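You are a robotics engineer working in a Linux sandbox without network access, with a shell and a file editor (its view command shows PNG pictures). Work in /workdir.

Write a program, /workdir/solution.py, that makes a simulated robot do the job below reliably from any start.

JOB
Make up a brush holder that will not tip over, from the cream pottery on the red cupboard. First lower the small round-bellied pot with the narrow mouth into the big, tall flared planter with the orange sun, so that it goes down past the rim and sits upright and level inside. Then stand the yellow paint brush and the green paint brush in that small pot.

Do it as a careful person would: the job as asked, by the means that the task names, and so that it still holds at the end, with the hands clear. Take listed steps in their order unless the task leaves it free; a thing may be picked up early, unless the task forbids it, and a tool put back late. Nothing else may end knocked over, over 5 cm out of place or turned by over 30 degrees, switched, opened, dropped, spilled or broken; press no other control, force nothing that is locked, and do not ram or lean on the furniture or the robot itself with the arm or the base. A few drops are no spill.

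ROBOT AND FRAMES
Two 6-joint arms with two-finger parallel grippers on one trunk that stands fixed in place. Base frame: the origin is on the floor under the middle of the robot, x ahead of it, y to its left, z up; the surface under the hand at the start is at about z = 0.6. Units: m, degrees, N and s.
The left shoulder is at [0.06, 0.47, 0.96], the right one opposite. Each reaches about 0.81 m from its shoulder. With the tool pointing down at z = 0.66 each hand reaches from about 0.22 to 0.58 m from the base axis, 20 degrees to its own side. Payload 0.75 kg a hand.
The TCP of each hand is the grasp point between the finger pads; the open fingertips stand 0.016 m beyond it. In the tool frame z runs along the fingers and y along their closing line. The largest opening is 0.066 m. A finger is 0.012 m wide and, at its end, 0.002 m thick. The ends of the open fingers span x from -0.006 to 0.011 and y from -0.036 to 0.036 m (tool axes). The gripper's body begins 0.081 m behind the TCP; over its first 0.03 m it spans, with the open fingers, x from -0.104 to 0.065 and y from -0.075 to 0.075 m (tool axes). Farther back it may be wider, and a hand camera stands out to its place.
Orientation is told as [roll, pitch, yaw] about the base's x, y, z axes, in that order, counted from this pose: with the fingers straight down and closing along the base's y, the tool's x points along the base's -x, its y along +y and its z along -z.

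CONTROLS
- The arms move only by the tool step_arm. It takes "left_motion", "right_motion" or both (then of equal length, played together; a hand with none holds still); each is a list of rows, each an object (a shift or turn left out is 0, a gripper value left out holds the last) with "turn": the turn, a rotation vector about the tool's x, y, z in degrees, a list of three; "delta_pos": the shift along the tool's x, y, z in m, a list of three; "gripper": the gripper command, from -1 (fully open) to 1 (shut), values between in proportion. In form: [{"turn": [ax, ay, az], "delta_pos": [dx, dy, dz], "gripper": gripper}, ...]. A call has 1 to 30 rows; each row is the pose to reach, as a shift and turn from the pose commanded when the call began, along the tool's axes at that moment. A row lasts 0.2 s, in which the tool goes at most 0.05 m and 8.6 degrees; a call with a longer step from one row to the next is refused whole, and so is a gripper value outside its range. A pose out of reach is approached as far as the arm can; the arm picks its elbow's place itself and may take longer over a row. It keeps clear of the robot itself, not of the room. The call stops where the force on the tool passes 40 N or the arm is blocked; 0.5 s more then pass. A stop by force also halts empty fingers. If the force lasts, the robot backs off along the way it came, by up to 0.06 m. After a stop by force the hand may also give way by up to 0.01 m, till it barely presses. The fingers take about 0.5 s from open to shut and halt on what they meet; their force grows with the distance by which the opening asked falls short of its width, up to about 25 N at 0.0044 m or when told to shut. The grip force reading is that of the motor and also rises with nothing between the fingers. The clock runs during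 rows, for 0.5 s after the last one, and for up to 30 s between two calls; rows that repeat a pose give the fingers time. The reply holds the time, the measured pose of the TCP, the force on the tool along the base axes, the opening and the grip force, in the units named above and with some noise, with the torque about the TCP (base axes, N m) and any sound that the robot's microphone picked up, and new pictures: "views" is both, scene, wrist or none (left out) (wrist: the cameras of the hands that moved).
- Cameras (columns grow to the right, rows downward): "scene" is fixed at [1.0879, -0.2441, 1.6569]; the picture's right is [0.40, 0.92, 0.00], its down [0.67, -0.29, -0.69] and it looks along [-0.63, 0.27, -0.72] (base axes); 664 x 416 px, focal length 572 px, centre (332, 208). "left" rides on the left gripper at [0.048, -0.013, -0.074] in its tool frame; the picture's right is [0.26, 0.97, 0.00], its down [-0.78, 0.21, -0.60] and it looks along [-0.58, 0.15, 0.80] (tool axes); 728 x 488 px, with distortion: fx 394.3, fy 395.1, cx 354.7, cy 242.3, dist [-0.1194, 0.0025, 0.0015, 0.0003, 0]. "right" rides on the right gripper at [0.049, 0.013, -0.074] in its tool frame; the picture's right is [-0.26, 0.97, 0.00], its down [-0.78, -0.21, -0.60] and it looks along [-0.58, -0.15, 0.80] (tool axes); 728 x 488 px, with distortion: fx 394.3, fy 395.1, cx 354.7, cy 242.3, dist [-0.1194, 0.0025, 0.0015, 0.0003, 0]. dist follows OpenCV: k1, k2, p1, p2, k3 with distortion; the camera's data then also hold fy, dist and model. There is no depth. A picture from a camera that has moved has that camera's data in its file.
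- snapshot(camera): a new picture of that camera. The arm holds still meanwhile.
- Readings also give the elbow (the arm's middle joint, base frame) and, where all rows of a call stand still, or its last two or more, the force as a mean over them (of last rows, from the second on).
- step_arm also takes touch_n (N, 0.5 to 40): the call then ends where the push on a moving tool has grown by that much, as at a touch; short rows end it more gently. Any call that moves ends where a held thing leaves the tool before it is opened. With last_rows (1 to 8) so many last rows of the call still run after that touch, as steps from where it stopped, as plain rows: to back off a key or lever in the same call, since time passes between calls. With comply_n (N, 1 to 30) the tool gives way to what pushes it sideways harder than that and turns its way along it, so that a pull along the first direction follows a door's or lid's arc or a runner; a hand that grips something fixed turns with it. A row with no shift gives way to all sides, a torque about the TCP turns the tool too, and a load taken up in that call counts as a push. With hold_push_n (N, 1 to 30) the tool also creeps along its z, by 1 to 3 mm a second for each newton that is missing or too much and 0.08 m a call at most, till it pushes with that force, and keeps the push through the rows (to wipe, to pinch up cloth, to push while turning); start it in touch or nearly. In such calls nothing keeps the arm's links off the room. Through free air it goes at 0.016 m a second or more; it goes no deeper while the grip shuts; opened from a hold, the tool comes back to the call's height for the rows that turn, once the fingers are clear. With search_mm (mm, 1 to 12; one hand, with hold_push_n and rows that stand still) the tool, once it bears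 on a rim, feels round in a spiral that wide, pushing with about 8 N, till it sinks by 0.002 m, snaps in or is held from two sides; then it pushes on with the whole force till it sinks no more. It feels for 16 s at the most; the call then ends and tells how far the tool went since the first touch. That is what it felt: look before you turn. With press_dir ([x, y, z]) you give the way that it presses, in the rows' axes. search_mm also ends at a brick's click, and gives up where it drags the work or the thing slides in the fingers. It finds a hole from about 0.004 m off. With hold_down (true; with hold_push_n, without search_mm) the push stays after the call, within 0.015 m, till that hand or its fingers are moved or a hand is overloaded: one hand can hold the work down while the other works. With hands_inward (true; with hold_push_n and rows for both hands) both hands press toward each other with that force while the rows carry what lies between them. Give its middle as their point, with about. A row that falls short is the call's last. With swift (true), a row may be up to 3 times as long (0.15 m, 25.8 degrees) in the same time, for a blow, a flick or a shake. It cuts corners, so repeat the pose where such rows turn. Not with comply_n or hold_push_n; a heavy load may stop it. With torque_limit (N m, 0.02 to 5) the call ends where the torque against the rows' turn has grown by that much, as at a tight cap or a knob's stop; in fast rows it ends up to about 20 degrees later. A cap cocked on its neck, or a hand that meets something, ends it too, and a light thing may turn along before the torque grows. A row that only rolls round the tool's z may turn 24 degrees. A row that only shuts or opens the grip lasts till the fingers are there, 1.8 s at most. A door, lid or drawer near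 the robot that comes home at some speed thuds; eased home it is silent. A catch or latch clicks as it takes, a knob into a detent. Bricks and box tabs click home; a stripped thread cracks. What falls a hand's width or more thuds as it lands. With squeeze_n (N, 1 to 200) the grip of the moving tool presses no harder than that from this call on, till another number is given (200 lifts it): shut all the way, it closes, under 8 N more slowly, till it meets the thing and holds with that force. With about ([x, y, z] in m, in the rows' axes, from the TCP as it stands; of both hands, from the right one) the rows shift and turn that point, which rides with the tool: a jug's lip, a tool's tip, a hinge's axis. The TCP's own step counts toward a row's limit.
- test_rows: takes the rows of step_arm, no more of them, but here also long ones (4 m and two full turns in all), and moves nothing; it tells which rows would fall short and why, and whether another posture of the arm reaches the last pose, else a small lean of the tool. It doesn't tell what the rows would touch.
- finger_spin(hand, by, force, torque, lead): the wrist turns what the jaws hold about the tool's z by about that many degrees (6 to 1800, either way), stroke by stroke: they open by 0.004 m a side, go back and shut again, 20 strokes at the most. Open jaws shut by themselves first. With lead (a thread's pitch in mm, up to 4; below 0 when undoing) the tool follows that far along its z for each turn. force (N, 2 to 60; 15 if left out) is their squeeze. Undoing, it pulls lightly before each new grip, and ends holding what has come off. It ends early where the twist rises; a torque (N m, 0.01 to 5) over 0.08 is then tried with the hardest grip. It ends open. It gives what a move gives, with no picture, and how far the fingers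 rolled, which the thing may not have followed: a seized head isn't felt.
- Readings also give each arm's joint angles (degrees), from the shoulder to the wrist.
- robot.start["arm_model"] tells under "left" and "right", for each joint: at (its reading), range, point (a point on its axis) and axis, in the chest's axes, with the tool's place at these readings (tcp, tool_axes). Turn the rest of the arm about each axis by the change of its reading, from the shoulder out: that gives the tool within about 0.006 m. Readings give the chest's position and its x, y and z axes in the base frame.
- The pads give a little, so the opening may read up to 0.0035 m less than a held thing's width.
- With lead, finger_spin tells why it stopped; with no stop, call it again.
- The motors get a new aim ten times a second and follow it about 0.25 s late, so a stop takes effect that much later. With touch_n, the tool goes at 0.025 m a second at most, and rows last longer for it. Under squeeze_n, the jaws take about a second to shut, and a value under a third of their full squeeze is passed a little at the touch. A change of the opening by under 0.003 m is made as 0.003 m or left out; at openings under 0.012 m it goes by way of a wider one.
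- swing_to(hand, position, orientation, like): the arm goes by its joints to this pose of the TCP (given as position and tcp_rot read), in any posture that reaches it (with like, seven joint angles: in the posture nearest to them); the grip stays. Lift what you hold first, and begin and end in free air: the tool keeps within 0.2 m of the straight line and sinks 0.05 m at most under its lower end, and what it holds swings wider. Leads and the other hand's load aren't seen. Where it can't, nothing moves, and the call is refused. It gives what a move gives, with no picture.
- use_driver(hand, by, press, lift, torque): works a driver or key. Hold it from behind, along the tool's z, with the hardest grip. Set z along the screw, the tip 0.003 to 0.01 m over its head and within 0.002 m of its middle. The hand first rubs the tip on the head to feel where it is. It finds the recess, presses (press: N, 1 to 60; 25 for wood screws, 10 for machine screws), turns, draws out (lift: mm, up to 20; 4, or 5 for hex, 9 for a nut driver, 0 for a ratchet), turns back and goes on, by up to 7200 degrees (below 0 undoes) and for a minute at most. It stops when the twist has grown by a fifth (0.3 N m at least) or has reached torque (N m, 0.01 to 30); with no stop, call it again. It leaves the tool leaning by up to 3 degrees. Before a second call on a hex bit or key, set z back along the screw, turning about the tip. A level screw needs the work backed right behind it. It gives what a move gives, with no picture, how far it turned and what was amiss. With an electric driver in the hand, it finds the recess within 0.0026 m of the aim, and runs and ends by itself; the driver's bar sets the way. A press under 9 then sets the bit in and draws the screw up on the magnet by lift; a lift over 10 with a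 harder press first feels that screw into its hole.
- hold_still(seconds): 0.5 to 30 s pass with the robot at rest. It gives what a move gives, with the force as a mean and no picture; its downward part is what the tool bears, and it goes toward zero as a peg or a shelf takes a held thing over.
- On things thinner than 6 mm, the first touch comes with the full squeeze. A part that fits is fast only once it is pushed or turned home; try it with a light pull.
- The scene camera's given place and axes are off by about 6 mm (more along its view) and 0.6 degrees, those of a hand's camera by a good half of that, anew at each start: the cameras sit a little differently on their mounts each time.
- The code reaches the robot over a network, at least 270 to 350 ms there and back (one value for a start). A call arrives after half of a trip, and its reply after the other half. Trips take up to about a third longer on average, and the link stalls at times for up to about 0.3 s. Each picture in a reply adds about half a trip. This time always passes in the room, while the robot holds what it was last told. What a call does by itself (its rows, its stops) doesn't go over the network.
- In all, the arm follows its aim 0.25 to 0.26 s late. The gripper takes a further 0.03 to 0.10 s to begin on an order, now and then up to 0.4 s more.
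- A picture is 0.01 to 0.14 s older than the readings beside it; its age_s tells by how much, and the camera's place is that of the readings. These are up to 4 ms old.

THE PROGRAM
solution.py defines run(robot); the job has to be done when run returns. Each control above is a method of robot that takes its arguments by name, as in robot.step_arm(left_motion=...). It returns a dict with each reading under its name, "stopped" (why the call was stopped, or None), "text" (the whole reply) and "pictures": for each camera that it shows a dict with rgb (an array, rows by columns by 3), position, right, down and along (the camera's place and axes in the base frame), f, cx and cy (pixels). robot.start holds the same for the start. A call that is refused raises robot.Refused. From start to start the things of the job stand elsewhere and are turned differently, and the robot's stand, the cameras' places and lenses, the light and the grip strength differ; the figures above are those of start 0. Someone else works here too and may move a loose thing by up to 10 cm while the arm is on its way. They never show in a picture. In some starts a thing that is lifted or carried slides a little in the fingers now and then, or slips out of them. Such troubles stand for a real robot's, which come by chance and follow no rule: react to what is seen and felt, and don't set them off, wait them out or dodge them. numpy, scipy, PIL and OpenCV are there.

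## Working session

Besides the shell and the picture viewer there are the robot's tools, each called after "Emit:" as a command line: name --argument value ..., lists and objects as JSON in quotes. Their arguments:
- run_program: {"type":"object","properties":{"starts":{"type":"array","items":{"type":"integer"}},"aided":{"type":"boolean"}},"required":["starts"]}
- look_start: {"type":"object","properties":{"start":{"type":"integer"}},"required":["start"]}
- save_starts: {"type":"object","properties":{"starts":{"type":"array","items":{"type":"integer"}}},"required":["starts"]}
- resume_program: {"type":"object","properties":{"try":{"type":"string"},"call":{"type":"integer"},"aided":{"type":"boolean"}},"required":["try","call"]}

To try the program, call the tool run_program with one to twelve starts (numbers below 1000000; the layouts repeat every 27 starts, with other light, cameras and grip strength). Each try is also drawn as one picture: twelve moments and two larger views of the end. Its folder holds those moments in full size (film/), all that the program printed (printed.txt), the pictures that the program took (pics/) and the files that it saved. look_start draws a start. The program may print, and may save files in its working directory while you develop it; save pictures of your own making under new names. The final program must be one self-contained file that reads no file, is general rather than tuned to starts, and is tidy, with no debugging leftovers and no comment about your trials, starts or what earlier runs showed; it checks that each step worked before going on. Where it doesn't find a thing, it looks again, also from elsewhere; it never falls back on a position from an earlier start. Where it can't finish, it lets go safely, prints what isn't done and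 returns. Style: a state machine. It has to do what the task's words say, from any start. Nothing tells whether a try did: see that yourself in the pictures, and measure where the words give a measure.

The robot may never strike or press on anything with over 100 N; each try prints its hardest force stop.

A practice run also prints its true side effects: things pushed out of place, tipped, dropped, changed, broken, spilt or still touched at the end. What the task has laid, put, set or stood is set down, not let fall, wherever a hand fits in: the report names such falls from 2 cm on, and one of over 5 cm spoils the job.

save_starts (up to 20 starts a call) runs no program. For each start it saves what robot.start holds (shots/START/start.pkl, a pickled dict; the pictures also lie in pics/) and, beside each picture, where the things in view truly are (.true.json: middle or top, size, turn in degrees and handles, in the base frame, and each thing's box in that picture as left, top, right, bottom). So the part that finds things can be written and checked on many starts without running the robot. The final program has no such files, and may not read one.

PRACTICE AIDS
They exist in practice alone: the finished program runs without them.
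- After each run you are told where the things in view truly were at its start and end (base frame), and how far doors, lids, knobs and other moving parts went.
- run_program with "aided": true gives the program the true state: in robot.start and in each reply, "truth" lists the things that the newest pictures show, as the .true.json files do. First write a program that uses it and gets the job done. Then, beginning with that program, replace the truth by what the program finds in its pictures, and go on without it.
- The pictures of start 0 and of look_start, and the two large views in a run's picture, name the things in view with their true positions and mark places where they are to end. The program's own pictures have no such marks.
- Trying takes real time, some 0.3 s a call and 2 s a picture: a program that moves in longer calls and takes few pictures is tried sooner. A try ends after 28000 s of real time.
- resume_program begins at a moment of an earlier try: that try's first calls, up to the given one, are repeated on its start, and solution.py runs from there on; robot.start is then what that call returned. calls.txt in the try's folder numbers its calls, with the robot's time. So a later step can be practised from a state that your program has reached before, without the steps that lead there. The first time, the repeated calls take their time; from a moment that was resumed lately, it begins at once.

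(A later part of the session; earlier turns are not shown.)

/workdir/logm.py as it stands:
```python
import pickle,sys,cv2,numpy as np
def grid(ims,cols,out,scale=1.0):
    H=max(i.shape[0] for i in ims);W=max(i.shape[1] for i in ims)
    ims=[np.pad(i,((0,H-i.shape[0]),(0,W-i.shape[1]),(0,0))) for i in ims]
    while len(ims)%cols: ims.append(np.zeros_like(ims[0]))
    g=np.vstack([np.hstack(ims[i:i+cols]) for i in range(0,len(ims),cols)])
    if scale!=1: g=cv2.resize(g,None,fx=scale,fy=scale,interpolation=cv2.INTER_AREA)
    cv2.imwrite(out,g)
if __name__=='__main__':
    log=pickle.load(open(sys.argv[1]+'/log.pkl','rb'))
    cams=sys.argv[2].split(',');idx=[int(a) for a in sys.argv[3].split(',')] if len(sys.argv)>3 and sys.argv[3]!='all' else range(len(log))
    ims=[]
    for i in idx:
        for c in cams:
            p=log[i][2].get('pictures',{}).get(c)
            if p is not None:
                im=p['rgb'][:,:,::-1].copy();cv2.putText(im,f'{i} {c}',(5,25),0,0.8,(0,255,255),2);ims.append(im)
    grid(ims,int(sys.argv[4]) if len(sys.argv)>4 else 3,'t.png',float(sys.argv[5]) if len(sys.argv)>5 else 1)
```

```bash
cd /workdir && wc -l src/*.py && cat build.sh ed.py lib.py vm.py && ls runs
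```

```text
  139 src/a_kin.py
   77 src/b_view.py
  214 src/c_things.py
  267 src/d_world.py
  152 src/e_find.py
  154 src/f_space.py
  221 src/g_plan.py
  108 src/h_arm.py
  218 src/i_job.py
   68 src/z_dev.py
 1618 total
#!/bin/sh
# ./build.sh dev | final
cd /workdir; if [ "$1" = final ]; then cat src/[a-y]_*.py > solution.py; else cat src/[a-z]_*.py > solution.py; fi; python3 -m py_compile solution.py && wc -l solution.py
def sub(f,a,b):
    f='/workdir/src/'+f+'.py' if '/' not in f and not f.endswith('.py') else f
    s=open(f).read();assert s.count(a)==1,(f,s.count(a),a);open(f,'w').write(s.replace(a,b))
"""dev helpers: load the sources as one module, truth, overlays"""
import glob,pickle,json,sys,time
import numpy as np,cv2
np.set_printoptions(suppress=True,linewidth=200,precision=3)
exec(compile(''.join(open(f).read() for f in sorted(glob.glob('/workdir/src/[a-y]_*.py'))),'/workdir/all.py','exec'))
open('/workdir/all.py','w').write(''.join(open(f).read() for f in sorted(glob.glob('/workdir/src/[a-y]_*.py'))))
from logm import grid as montage
NAMES={'pot':'sun pinch pot','planter':'sun planter','bowl':'sun bowl','cup':'doodled cup'}
def truth(s):
    out={};br=[]
    for s2 in (s,s+27,s-27):
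      for c in('scene','left','right'):
        try: th=json.load(open(f'/workdir/shots/{s2}/pics/000_{c}.true.json'))['things']
        except FileNotFoundError: continue
        for t in th:
            for n,k in NAMES.items():
                if t['name']==k and n not in out: out[n]=np.array(t.get('centre',t.get('top')))
            if t['name']=='paint brush' and not any(length(np.array(t['centre'])-b[0])<.01 for b in br): br.append((np.array(t['centre']),np.radians(t['yaw'])))
            if t['name']=='key bunch':
                n=heading(np.radians(t['yaw']+70));out['back']=(n,n@np.array(t['centre'])+.283);out['keys']=np.array(t['centre'])
    br.sort(key=lambda b:b[0]@out['back'][0] if 'back' in out else b[0][0]+b[0][1])
    for n,b in zip(('yellow','green'),br): out[n]=b
    return out
def overlay(world,view,rgb):
    im=(255*(rgb[:,:,::-1]/255.)**.75).astype('u1').copy()
    things=[t for t in world.things.values() if t.known]
    if view.camera!='scene': things.append(world.fingers[view.camera])
    for thing,f,u,ok,scale,J in world.gather(view,things,world.x):
        for p,o in zip(u,ok):
            if o: cv2.circle(im,(int(round(p[0]*8)),int(round(p[1]*8))),8 if len(u)>2 else 20,(255,255,0) if thing.name in('pot','yellow') else (255,0,255) if thing.name=='green' else (0,255,0),-1 if len(u)>2 else 1,cv2.LINE_AA,3)
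    return im
def errors(world,T):
    o={}
    for n,t in world.things.items():
        if n not in T: continue
        if not t.known: o[n]=None;continue
        P=world.where(t)
        if isinstance(t,Vessel): o[n]=np.round(1e3*(P.p-T[n])[:2]).astype(int).tolist()
        else: o[n]=np.round(np.r_[1e3*(P.p+.09*P.axis-T[n][0])[:2],(np.degrees(np.arctan2(P.axis[1],P.axis[0])-T[n][1])+180)%360-180]).astype(int).tolist()
    return o
import sys,cv2,glob
from logm import grid
d=glob.glob(f'/workdir/runs/{sys.argv[1]}*')[0]
grid([cv2.imread(f'{d}/v{int(i):03d}.jpg') for i in sys.argv[2].split(',')],int(sys.argv[3]) if len(sys.argv)>3 else 3,'/workdir/t.png',float(sys.argv[4]) if len(sys.argv)>4 else .8)
003_start0
004_start3
004_start4
004_start7
005_start8
006_start9
```

```bash
cd /workdir && cat src/a_kin.py src/b_view.py src/c_things.py
```

```text
"""Builds a brush holder: the small pot goes into the planter, then both brushes into the pot.

The cameras are tied to the arms by a Kalman filter that matches outlines of the known shapes.
A sampling planner picks hand, grip and path, and a state machine runs the job.
"""
from collections import namedtuple

import cv2
import numpy as np
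from scipy.sparse.csgraph import dijkstra
from scipy.spatial.transform import Rotation

# ---------------------------------------------------------------- geometry and kinematics

HANDS = ("left", "right")
UP = np.array([0.0, 0.0, 1.0])
DOWN_POSE = np.diag([-1.0, 1.0, -1.0])
DEG = np.pi / 180

SHOULDER = {"left": np.array([0.06, 0.47, 0.96]), "right": np.array([0.06, -0.47, 0.96])}
UPPER, UPPER_BEND, FORE, HAND = 0.30585, 11.227 * DEG, 0.30, 0.1998
FLANGE = np.array([[0.0, 0, 1], [0, 1, 0], [-1, 0, 0]])
FULL_OPEN = 0.066


def unit(v):
    v = np.asarray(v, float)
    return v / (length(v)[..., None] + 1e-12)


def length(v):
    return np.sqrt(np.sum(np.square(v), -1))


def rot(vec):
    vec = np.asarray(vec, float)
    return Rotation.from_rotvec(vec.reshape(-1, 3)).as_matrix().reshape(vec.shape + (3,))


def rotvec(R):
    return Rotation.from_matrix(R.reshape(-1, 3, 3)).as_rotvec().reshape(R.shape[:-1])


def axis_rot(axis, angle):
    """Rotation matrices about a coordinate axis for an array of angles."""
    angle = np.asarray(angle, float)
    c, s = np.cos(angle), np.sin(angle)
    i, j = (axis + 1) % 3, (axis + 2) % 3
    R = np.zeros(angle.shape + (3, 3))
    R[..., axis, axis] = 1
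    R[..., i, i], R[..., j, j], R[..., i, j], R[..., j, i] = c, c, -s, s
    return R


def heading(angle):
    angle = np.asarray(angle, float)
    return np.stack([np.cos(angle), np.sin(angle), np.zeros_like(angle)], -1)


def grid(*axes):
    """All combinations of the given values, one flat array for each axis."""
    return [a.ravel() for a in np.meshgrid(*axes, indexing="ij")]


class Pose:
    """A rigid pose, or an array of them that broadcasts like any numpy array."""

    def __init__(self, p, R):
        p, R = np.asarray(p, float), np.asarray(R, float)
        self.shape = np.broadcast_shapes(p.shape[:-1], R.shape[:-2])
        self.p, self.R = np.broadcast_to(p, self.shape + (3,)), np.broadcast_to(R, self.shape + (3, 3))

    def __getitem__(self, index):
        return Pose(self.p[index], self.R[index])

    def __matmul__(self, other):
        return Pose(self.p + (self.R @ other.p[..., None])[..., 0], self.R @ other.R)

    def inv(self):
        Rt = np.swapaxes(self.R, -1, -2)
        return Pose(-(Rt @ self.p[..., None])[..., 0], Rt)

    def apply(self, points):
        return self.p[..., None, :] + points @ np.swapaxes(self.R, -1, -2)

    def shifted(self, offset):
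        return Pose(self.p + offset, self.R)

    def toward(self, other, share):
        share = np.asarray(share, float)[..., None]
        return Pose(self.p + share * (other.p - self.p), rot(share * rotvec(other.R @ self.inv().R)) @ self.R)

    @property
    def axis(self):
        return self.R[..., 2]


def forward(hand, q):
    """Elbow, wrist and tool pose for joint vectors of any leading shape."""
    q = np.asarray(q, float)
    Rz = axis_rot(2, q[..., 0])
    elbow = SHOULDER[hand] + UPPER * (Rz @ axis_rot(1, q[..., 1] + UPPER_BEND))[..., 2]
    Rf = Rz @ axis_rot(1, q[..., 1] + q[..., 2])
    wrist = elbow + FORE * Rf[..., 0]
    R = Rf @ axis_rot(0, q[..., 3]) @ axis_rot(1, q[..., 4]) @ axis_rot(0, q[..., 5]) @ FLANGE
    return elbow, wrist, Pose(wrist + HAND * R[..., 2], R)


def tool_at(hand, q):
    return forward(hand, q)[2]


def inverse(hand, pose):
    """Elbow-up, wrist-down joint vectors for tool poses; NaN where a pose is out of reach."""
    w = pose.p - HAND * pose.axis - SHOULDER[hand]
    q0 = np.arctan2(w[..., 1], w[..., 0])
    r = np.hypot(w[..., 0], w[..., 1])
    d = np.hypot(r, w[..., 2])
    with np.errstate(invalid="ignore"):
        a = np.arccos((UPPER ** 2 + d ** 2 - FORE ** 2) / (2 * UPPER * d))
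        b = np.arccos((FORE ** 2 + d ** 2 - UPPER ** 2) / (2 * FORE * d))
    rise = np.arctan2(w[..., 2], r)
    q1 = np.pi / 2 - rise - a - UPPER_BEND
    q2 = b - rise - q1
    M = np.swapaxes(axis_rot(2, q0) @ axis_rot(1, q1 + q2), -1, -2) @ pose.R @ FLANGE.T
    q4 = np.arccos(np.clip(M[..., 0, 0], -1, 1))
    q3 = np.arctan2(M[..., 1, 0], -M[..., 2, 0])
    q5 = np.arctan2(M[..., 0, 1], M[..., 0, 2])
    return np.stack([q0, q1, q2, q3, q4, q5], -1)


Reading = namedtuple("Reading", "q pose width")


def read_arm(hand, reply):
    R = Rotation.from_euler("xyz", reply[hand + "_tcp_rot"], degrees=True).as_matrix() @ DOWN_POSE
    a, s = reply[hand + "_joint angles"], -1 if hand == "left" else 1
    q = np.radians([s * a[0], a[1], a[3] - 90, s * a[4], a[5], s * a[6]])
    return Reading(q, Pose(reply[hand + "_position"], R), reply[hand + "_grip_width"])


# ---------------------------------------------------------------- pictures

def sample(image, u, outside=0.0):
    """Bilinear lookup of an image at pixel positions of any shape."""
    h, w = image.shape
    x, y = np.nan_to_num(u[..., 0], nan=-9), np.nan_to_num(u[..., 1], nan=-9)
    inside = (x >= 0) & (y >= 0) & (x < w - 1) & (y < h - 1)
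    x, y = np.where(inside, x, 0), np.where(inside, y, 0)
    i, j = y.astype(int), x.astype(int)
    a, b, flat, k = y - i, x - j, image.ravel(), i * w + j
    value = (1 - a) * ((1 - b) * flat[k] + b * flat[k + 1]) + a * ((1 - b) * flat[k + w] + b * flat[k + w + 1])
    return np.where(inside, value, outside)


def ramp(value, low, high):
    return np.clip((value - low) / (high - low), 0, 1)


class View:
    """One picture with its camera data, the arms' readings and its colour maps."""

    def __init__(self, camera, picture, readings):
        self.camera, self.readings = camera, dict(readings)
        u, _, v = np.linalg.svd(np.stack([picture["right"], picture["down"], picture["along"]], 1))
        self.given = Pose(picture["position"], u @ v)
        self.f = np.array([picture["f"], picture.get("fy", picture["f"])])
        self.centre = np.array([picture["cx"], picture["cy"]]) - 0.5
        self.dist = picture.get("dist", np.zeros(5))
        self.size = np.array(picture["rgb"].shape[1::-1])
        R, G, B = cv2.split(cv2.GaussianBlur(picture["rgb"].astype("f4"), (0, 0), 0.7))
        peak = np.maximum(np.maximum(R, G), B)
        paint, greenness = np.clip((G - B) / (peak + 12), 0, 1), ramp(G / (R + 1), 1.0, 1.2)
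        self.maps = {
            "light": G,
            "shade": np.sqrt(peak),
            "dark": peak < 32,
            "red": (R > 28) & (R > 1.8 * G) & (R > 1.6 * B) & (G - B < 0.12 * R),
            "cream": (G > 35) & (G > 0.28 * R) & (G - B > 0.03 * G) & (G < 1.15 * R),
            "blue": (B > 30) & (B > 1.6 * R) & (B > G),
            "paint": paint,
            "yellow": paint * (1 - greenness),
            "green": paint * greenness,
        }
        self.maps = {name: image.astype("f4") for name, image in self.maps.items()}

    def at(self, name, u, blur=0, outside=0.0):
        if blur and (name, blur) not in self.maps:
            self.maps[name, blur] = cv2.GaussianBlur(self.maps[name], (0, 0), blur)
        return sample(self.maps[(name, blur) if blur else name], u, outside)

    def pixels(self, points):
        """Pixel positions of points in the camera's frame."""
        x = points[..., :2] / np.maximum(points[..., 2:], 1e-3)
        r2 = np.minimum((x * x).sum(-1, keepdims=True), 2.4)
        k, a, b = self.dist, x[..., :1], x[..., 1:]
        skew = np.concatenate([2 * k[2] * a * b + k[3] * (r2 + 2 * a * a),
                               k[2] * (r2 + 2 * b * b) + 2 * k[3] * a * b], -1)
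        return (x * (1 + k[0] * r2 + k[1] * r2 * r2) + np.where(r2 < 2.4, skew, 0)) * self.f + self.centre

    def shows(self, u, border=3):
        return np.all((u > border) & (u < self.size - 1 - border), -1)

    def profile(self, name, u, normal, steps):
        return self.at(name, u[:, None] + steps[..., None] * normal[:, None])


def best_step(score, steps, reach, floor):
    """Where each row of scores peaks within its reach, and whether the peak counts."""
    score = np.where(np.abs(steps) <= reach[:, None] + 0.5, score, 0)
    weighted = score * (1 - 0.4 * np.square(steps / (reach[:, None] + 0.5)))
    rows, j = np.arange(len(score)), np.clip(weighted.argmax(1), 1, len(steps) - 2)
    before, peak, after = score[rows, j - 1], score[rows, j], score[rows, j + 1]
    fine = np.clip(0.5 * (before - after) / np.minimum(before - 2 * peak + after, -1e-6), -1, 1)
    offset = steps[j] + fine * (steps[1] - steps[0])
    return offset, (peak > floor) & (np.abs(offset) < reach)


# ---------------------------------------------------------------- the things and how they look

TOP = 0.6                          # height of the cupboard's top
TOP_DEPTH = 0.40
SHELF_Z = (0.995, 1.021)           # the shelf begins above the top's back edge
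WALL_GAP = 0.145                   # from the back edge to the wall
BEAM_FRONT, BEAM_Z, BEAM_SIDE = 0.183, (0.775, 0.833), 0.595
WALL, FLOOR = 0.005, 0.007         # thickness of the pottery

# A feature is a set of points on a thing, each with the direction in which the picture is searched.
# `bend` tells how they move with the thing's shape terms; `respond` scores shifted positions.
Feature = namedtuple("Feature", "points bend normal respond floor")


class Thing:
    """Something with a pose in the base frame or, while it is held, in a hand's frame."""

    def __init__(self, name):
        self.name = name
        self.pose = None
        self.hand = None

    @property
    def known(self):
        return self.pose is not None


class Vessel(Thing):
    """Hand-made pottery: a body of revolution with a few harmonics of unknown phase on it."""

    LEVELS = np.array([0, .05, .12, .22, .35, .5, .65, .8, .92, .98, 1])
    AROUND = np.arange(48) * 2 * np.pi / 48

    def __init__(self, name, height, radii, foot_waves, lip_waves, rim_waves):
        super().__init__(name)
        self.height, self.radii = height / 1000, np.array(radii) / 1000
        self.zs, self.radius, self.mouth = self.LEVELS * self.height, self.radii.max(), self.radii[-1] - WALL
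        t = np.r_[self.LEVELS, 1][:, None, None]
        radii, out = np.r_[self.radii, self.mouth][:, None, None], heading(self.AROUND)
        self.rings = radii * out + t * self.height * UP
        swell = ((1 - t) * self.harmonics(foot_waves) + t * self.harmonics(lip_waves)) / 100
        self.bends = (radii * out)[..., None] * swell[:, :, None] \
            + UP[:, None] * (t * t * self.harmonics(rim_waves) / 1000)[:, :, None]
        self.gaps = self.gap_table()

    def harmonics(self, waves):
        columns = []
        for k, (a, b) in enumerate(np.reshape(waves, (4, 2)), 1):
            c, s = np.cos(k * self.AROUND), np.sin(k * self.AROUND)
            columns += [a * c + b * s, a * s - b * c]
        return np.stack(columns, -1)

    def gap_table(self):
        """Distance to the wall by radius (columns) and height (rows), in millimetre steps."""
        z = np.arange(0.002, self.height - 0.001, 0.001)
        wall = np.c_[np.interp(z, self.zs, self.radii) - WALL / 2, z]
        floor = np.c_[np.arange(0, self.radii[0], 0.001), np.full(len(np.arange(0, self.radii[0], 0.001)), FLOOR / 2)]
        free = np.ones((300, 200), "u1")
        for r, h in np.vstack([wall, floor]):
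            free[int(round(1000 * h)) + 80, int(round(1000 * r))] = 0
        return cv2.distanceTransform(free, cv2.DIST_L2, cv2.DIST_MASK_PRECISE) / 1000 - 0.0035

    def gap(self, local):
        """Distance of points in the vessel's frame from its wall."""
        r, z = 1000 * np.hypot(local[..., 0], local[..., 1]), 1000 * local[..., 2] + 80
        return self.gaps[np.clip(z + 0.5, 0, 299).astype(int), np.minimum(r + 0.5, 199).astype(int)]

    def spheres(self):
        ring = heading(np.arange(12) * np.pi / 6)
        levels = np.arange(0.012, self.height, 0.02)
        centres = [(np.interp(z, self.zs, self.radii) - 0.011) * ring + z * UP for z in levels]
        return np.vstack(centres), np.full(12 * len(levels), 0.012)

    def hides(self, local, eye, margin):
        """Whether the wall lies between the eye and points, all in the vessel's frame."""
        rise = eye[2] - local[:, 2:]
        t = (self.zs - local[:, 2:]) / np.where(np.abs(rise) < 1e-6, 1e-6, rise)
        r = length(local[:, None, :2] + t[..., None] * (eye[:2] - local[:, None, :2]))
        inside = (local[:, 2] < self.height) & (length(local[:, :2]) < np.interp(local[:, 2], self.zs, self.radii))
        crosses = (t > 0) & (t < 1) & (r < self.radii + margin)
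        through_mouth = crosses[:, -1] & (r[:, -1] < self.mouth - margin) & (local[:, 2] > 0)
        return np.where(inside, ~through_mouth, crosses.any(1))

    def outline(self, view, seen, waves, spacing=5):
        """Points along the silhouette, their shape terms and outward directions in the picture."""
        mesh, bends = self.rings[:-1].reshape(-1, 3), self.bends[:-1].reshape(-1, 3, 8)
        points = seen.apply(mesh + bends @ waves)
        flat = points[:, :2] / np.maximum(points[:, 2:], 0.01)
        a = cv2.convexHull(flat.astype("f4"), returnPoints=False)[:, 0]
        b = np.roll(a, -1)
        sides = length(flat[b] - flat[a]) * view.f[0]
        run = np.r_[0, np.cumsum(sides)]
        count = int(np.clip(run[-1] / spacing, 24, 140))
        t = (np.arange(count) + 0.5) / count * run[-1]
        i = np.searchsorted(run, t) - 1
        f = ((t - run[i]) / sides[i])[:, None]
        local = mesh[a[i]] * (1 - f) + mesh[b[i]] * f
        bend = bends[a[i]] * (1 - f[..., None]) + bends[b[i]] * f[..., None]
        return local, bend, ring_normals(view.pixels(seen.apply(local + bend @ waves)))

    def features(self, view, seen, waves):
        def silhouette(at, _):
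            return (at("light", -1) - at("light", 1)) * at("cream", -2.5) * at("red", 3.5) * at("red", 5) / 40

        def lip(at, _):
            bright, dim = at("light", 1.2), at("light", -1.2)
            return 4 * (bright - dim) / (bright + 10) * at("cream", 1.5) * (1 - at("dark", -3)) * (1 - at("red", -3))

        found = [Feature(*self.outline(view, seen, waves), silhouette, 0.3)]
        if self.name == "pot":
            ring, bend = self.rings[-1], self.bends[-1]
            found.append(Feature(ring, bend, ring_normals(view.pixels(seen.apply(ring + bend @ waves))), lip, 0.25))
        return found

    def probes(self, view, seen, waves):
        """Points that must show the vessel's colour, a little inside its silhouette."""
        local, bend, _ = self.outline(view, seen, waves, spacing=12)
        inset = 0.003 + 2 * seen.p[2] / view.f[0]
        local = local + bend @ waves
        return local + inset * unit(UP * self.height / 2 - local)

    def colour(self, view, u):
        return np.maximum(view.at("cream", u), view.at("blue", u) if self.name == "cup" else 0)


def ring_normals(u):
    step = np.roll(u, -1, 0) - np.roll(u, 1, 0)
    normal = unit(np.c_[step[:, 1], -step[:, 0]])
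    return normal if ((u - u.mean(0)) * normal).sum() > 0 else -normal


class Brush(Thing):
    """A paint brush; its z axis runs from the handle's end to the bristles."""

    LENGTH, HANDLE, FERRULE, RADIUS = 0.18, 0.129, 0.155, 0.004
    STATIONS = np.linspace(0.008, 0.122, 16)

    def thickness(self, s):
        return np.interp(s, [0, 0.10, self.HANDLE], [0.0023, 0.0042, 0.0038])

    def spheres(self):
        return np.linspace(0.003, self.LENGTH - 0.003, 16)[:, None] * UP, np.full(16, self.RADIUS)

    def gap(self, local):
        along = local[..., 2] - np.clip(local[..., 2], 0, self.LENGTH)
        return np.sqrt(local[..., 0] ** 2 + local[..., 1] ** 2 + along ** 2) - self.RADIUS

    def features(self, view, seen, waves):
        def across(at, scale):
            half = self.thickness(self.STATIONS)[:, None] * scale
            core = np.mean([at("paint", k * half) for k in np.linspace(-1, 1, 7)], 0)
            return 3 * (core - np.maximum(at("paint", -1.3 * half - 2), at("paint", 1.3 * half + 2)))

        def ends(at, scale):
            beyond = np.maximum(at("dark", 2 + 0.002 * scale), at("dark", 2 + 0.005 * scale))
            fall = at("paint", -1.5) - at("paint", 1.5)
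            return 3 * fall * ramp(at("paint", -1.5) - 1.5 * at("paint", 3 + 0.004 * scale), 0, 0.1) * (1 - beyond)

        def tangents(points):
            return unit(view.pixels(seen.apply(points + 0.001 * UP)) - view.pixels(seen.apply(points)))

        line, tips = self.STATIONS[:, None] * UP, np.array([0, self.HANDLE])[:, None] * UP
        return [Feature(line, None, tangents(line)[:, ::-1] * [1, -1], across, 0.3),
                Feature(tips, None, tangents(tips) * [[-1], [1]], ends, 0.3)]

    def probes(self, view, seen, waves):
        return np.r_[self.STATIONS, np.linspace(0.138, 0.162, 5)][:, None] * UP

    def colour(self, view, u):
        return ramp(view.at("paint", u), 0.2, 0.35)


class Fingers(Thing):
    """A hand's own fingers, whose edges tell how its camera sits on the mount."""

    CORNERS = np.array([[13.7, 15.6, -14], [7.6, 0.4, 18], [-2.1, 0, 16.8], [-12.9, 2.9, -14]]) / 1000
    SIDES = (np.linspace(0.35, 0.95, 10), np.linspace(0.25, 0.75, 5), np.linspace(0.08, 0.95, 12))

    def __init__(self, hand):
        super().__init__(hand + " fingers")
        self.hand, self.pose = hand, Pose(np.zeros(3), np.eye(3))

    def features(self, view, seen, waves):
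        def edge(at, _):
            return np.minimum((at("shade", 1.5) - at("shade", -1.5)) / 3, 1.5) * (at("shade", -2) < 8)

        points, normals = [], []
        for side in (-1, 1):
            corners = (self.CORNERS + [0, view.readings[self.hand].width / 2, 0]) * [1, side, 1]
            for a, b, t in zip(corners, corners[1:], self.SIDES):
                points.append(a + t[:, None] * (b - a))
                along = unit(view.pixels(seen.apply(points[-1] + 0.01 * (b - a))) - view.pixels(seen.apply(points[-1])))
                normals.append(along[:, ::-1] * [-side, side])
        return [Feature(np.vstack(points), None, np.vstack(normals), edge, 0.3)]


def make_things():
    things = [
        Vessel("pot", 79.6, [30.1, 33.7, 38.3, 42.6, 45.9, 47.3, 47.2, 45.1, 41.9, 39.8, 39.0],
               [-2.8, -2.2, 1.6, 0.5, -0.6, 1.9, -0.9, 0.3], [-2.2, -0.2, -0.3, 2.8, 2.2, 0.8, -0.2, 0.1],
               [-0.6, -0.2, -0.6, 0.5, -1.4, 1.4, 0.2, -0.2]),
        Vessel("planter", 109.6, [50.0, 50.9, 53.0, 54.9, 57.5, 60.4, 63.3, 66.2, 68.5, 69.6, 71.1],
               [1.2, 0.2, 0.0, -0.4, 0.5, 0.2, 0.1, 0.1], [-0.7, 0.6, 3.0, 0.0, -0.9, -2.6, -0.8, 0.3],
               [1.4, -0.5, 1.8, -0.2, -3.0, -2.0, 0.4, -0.2]),
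        Vessel("bowl", 67.9, [33.6, 37.1, 41.6, 46.6, 52.5, 57.9, 61.4, 63.6, 64.9, 65.0, 65.1],
               [-2.8, 3.0, -2.3, 0.9, -0.4, 1.4, 1.5, 0.3], [-3.2, -0.6, 2.1, 2.9, 2.1, 0.2, -0.6, 0.1],
               [0.1, 0.3, -0.7, 0.2, -1.5, -1.3, 0.4, 0.0]),
        Vessel("cup", 65.7, [31.9, 32.1, 32.7, 33.9, 35.3, 37.1, 38.8, 40.6, 41.9, 43.2, 43.4],
               [-3.9, -0.1, 2.1, -1.0, -0.9, 0.0, 0.1, -0.3], [-5.4, 0.6, 2.3, -3.3, 1.4, 1.1, -2.1, -0.6],
               [-1.2, 0.2, -1.6, -0.5, -1.6, 0.2, 1.2, 0.3]),
        Brush("yellow"), Brush("green")]
    return {thing.name: thing for thing in things}
```

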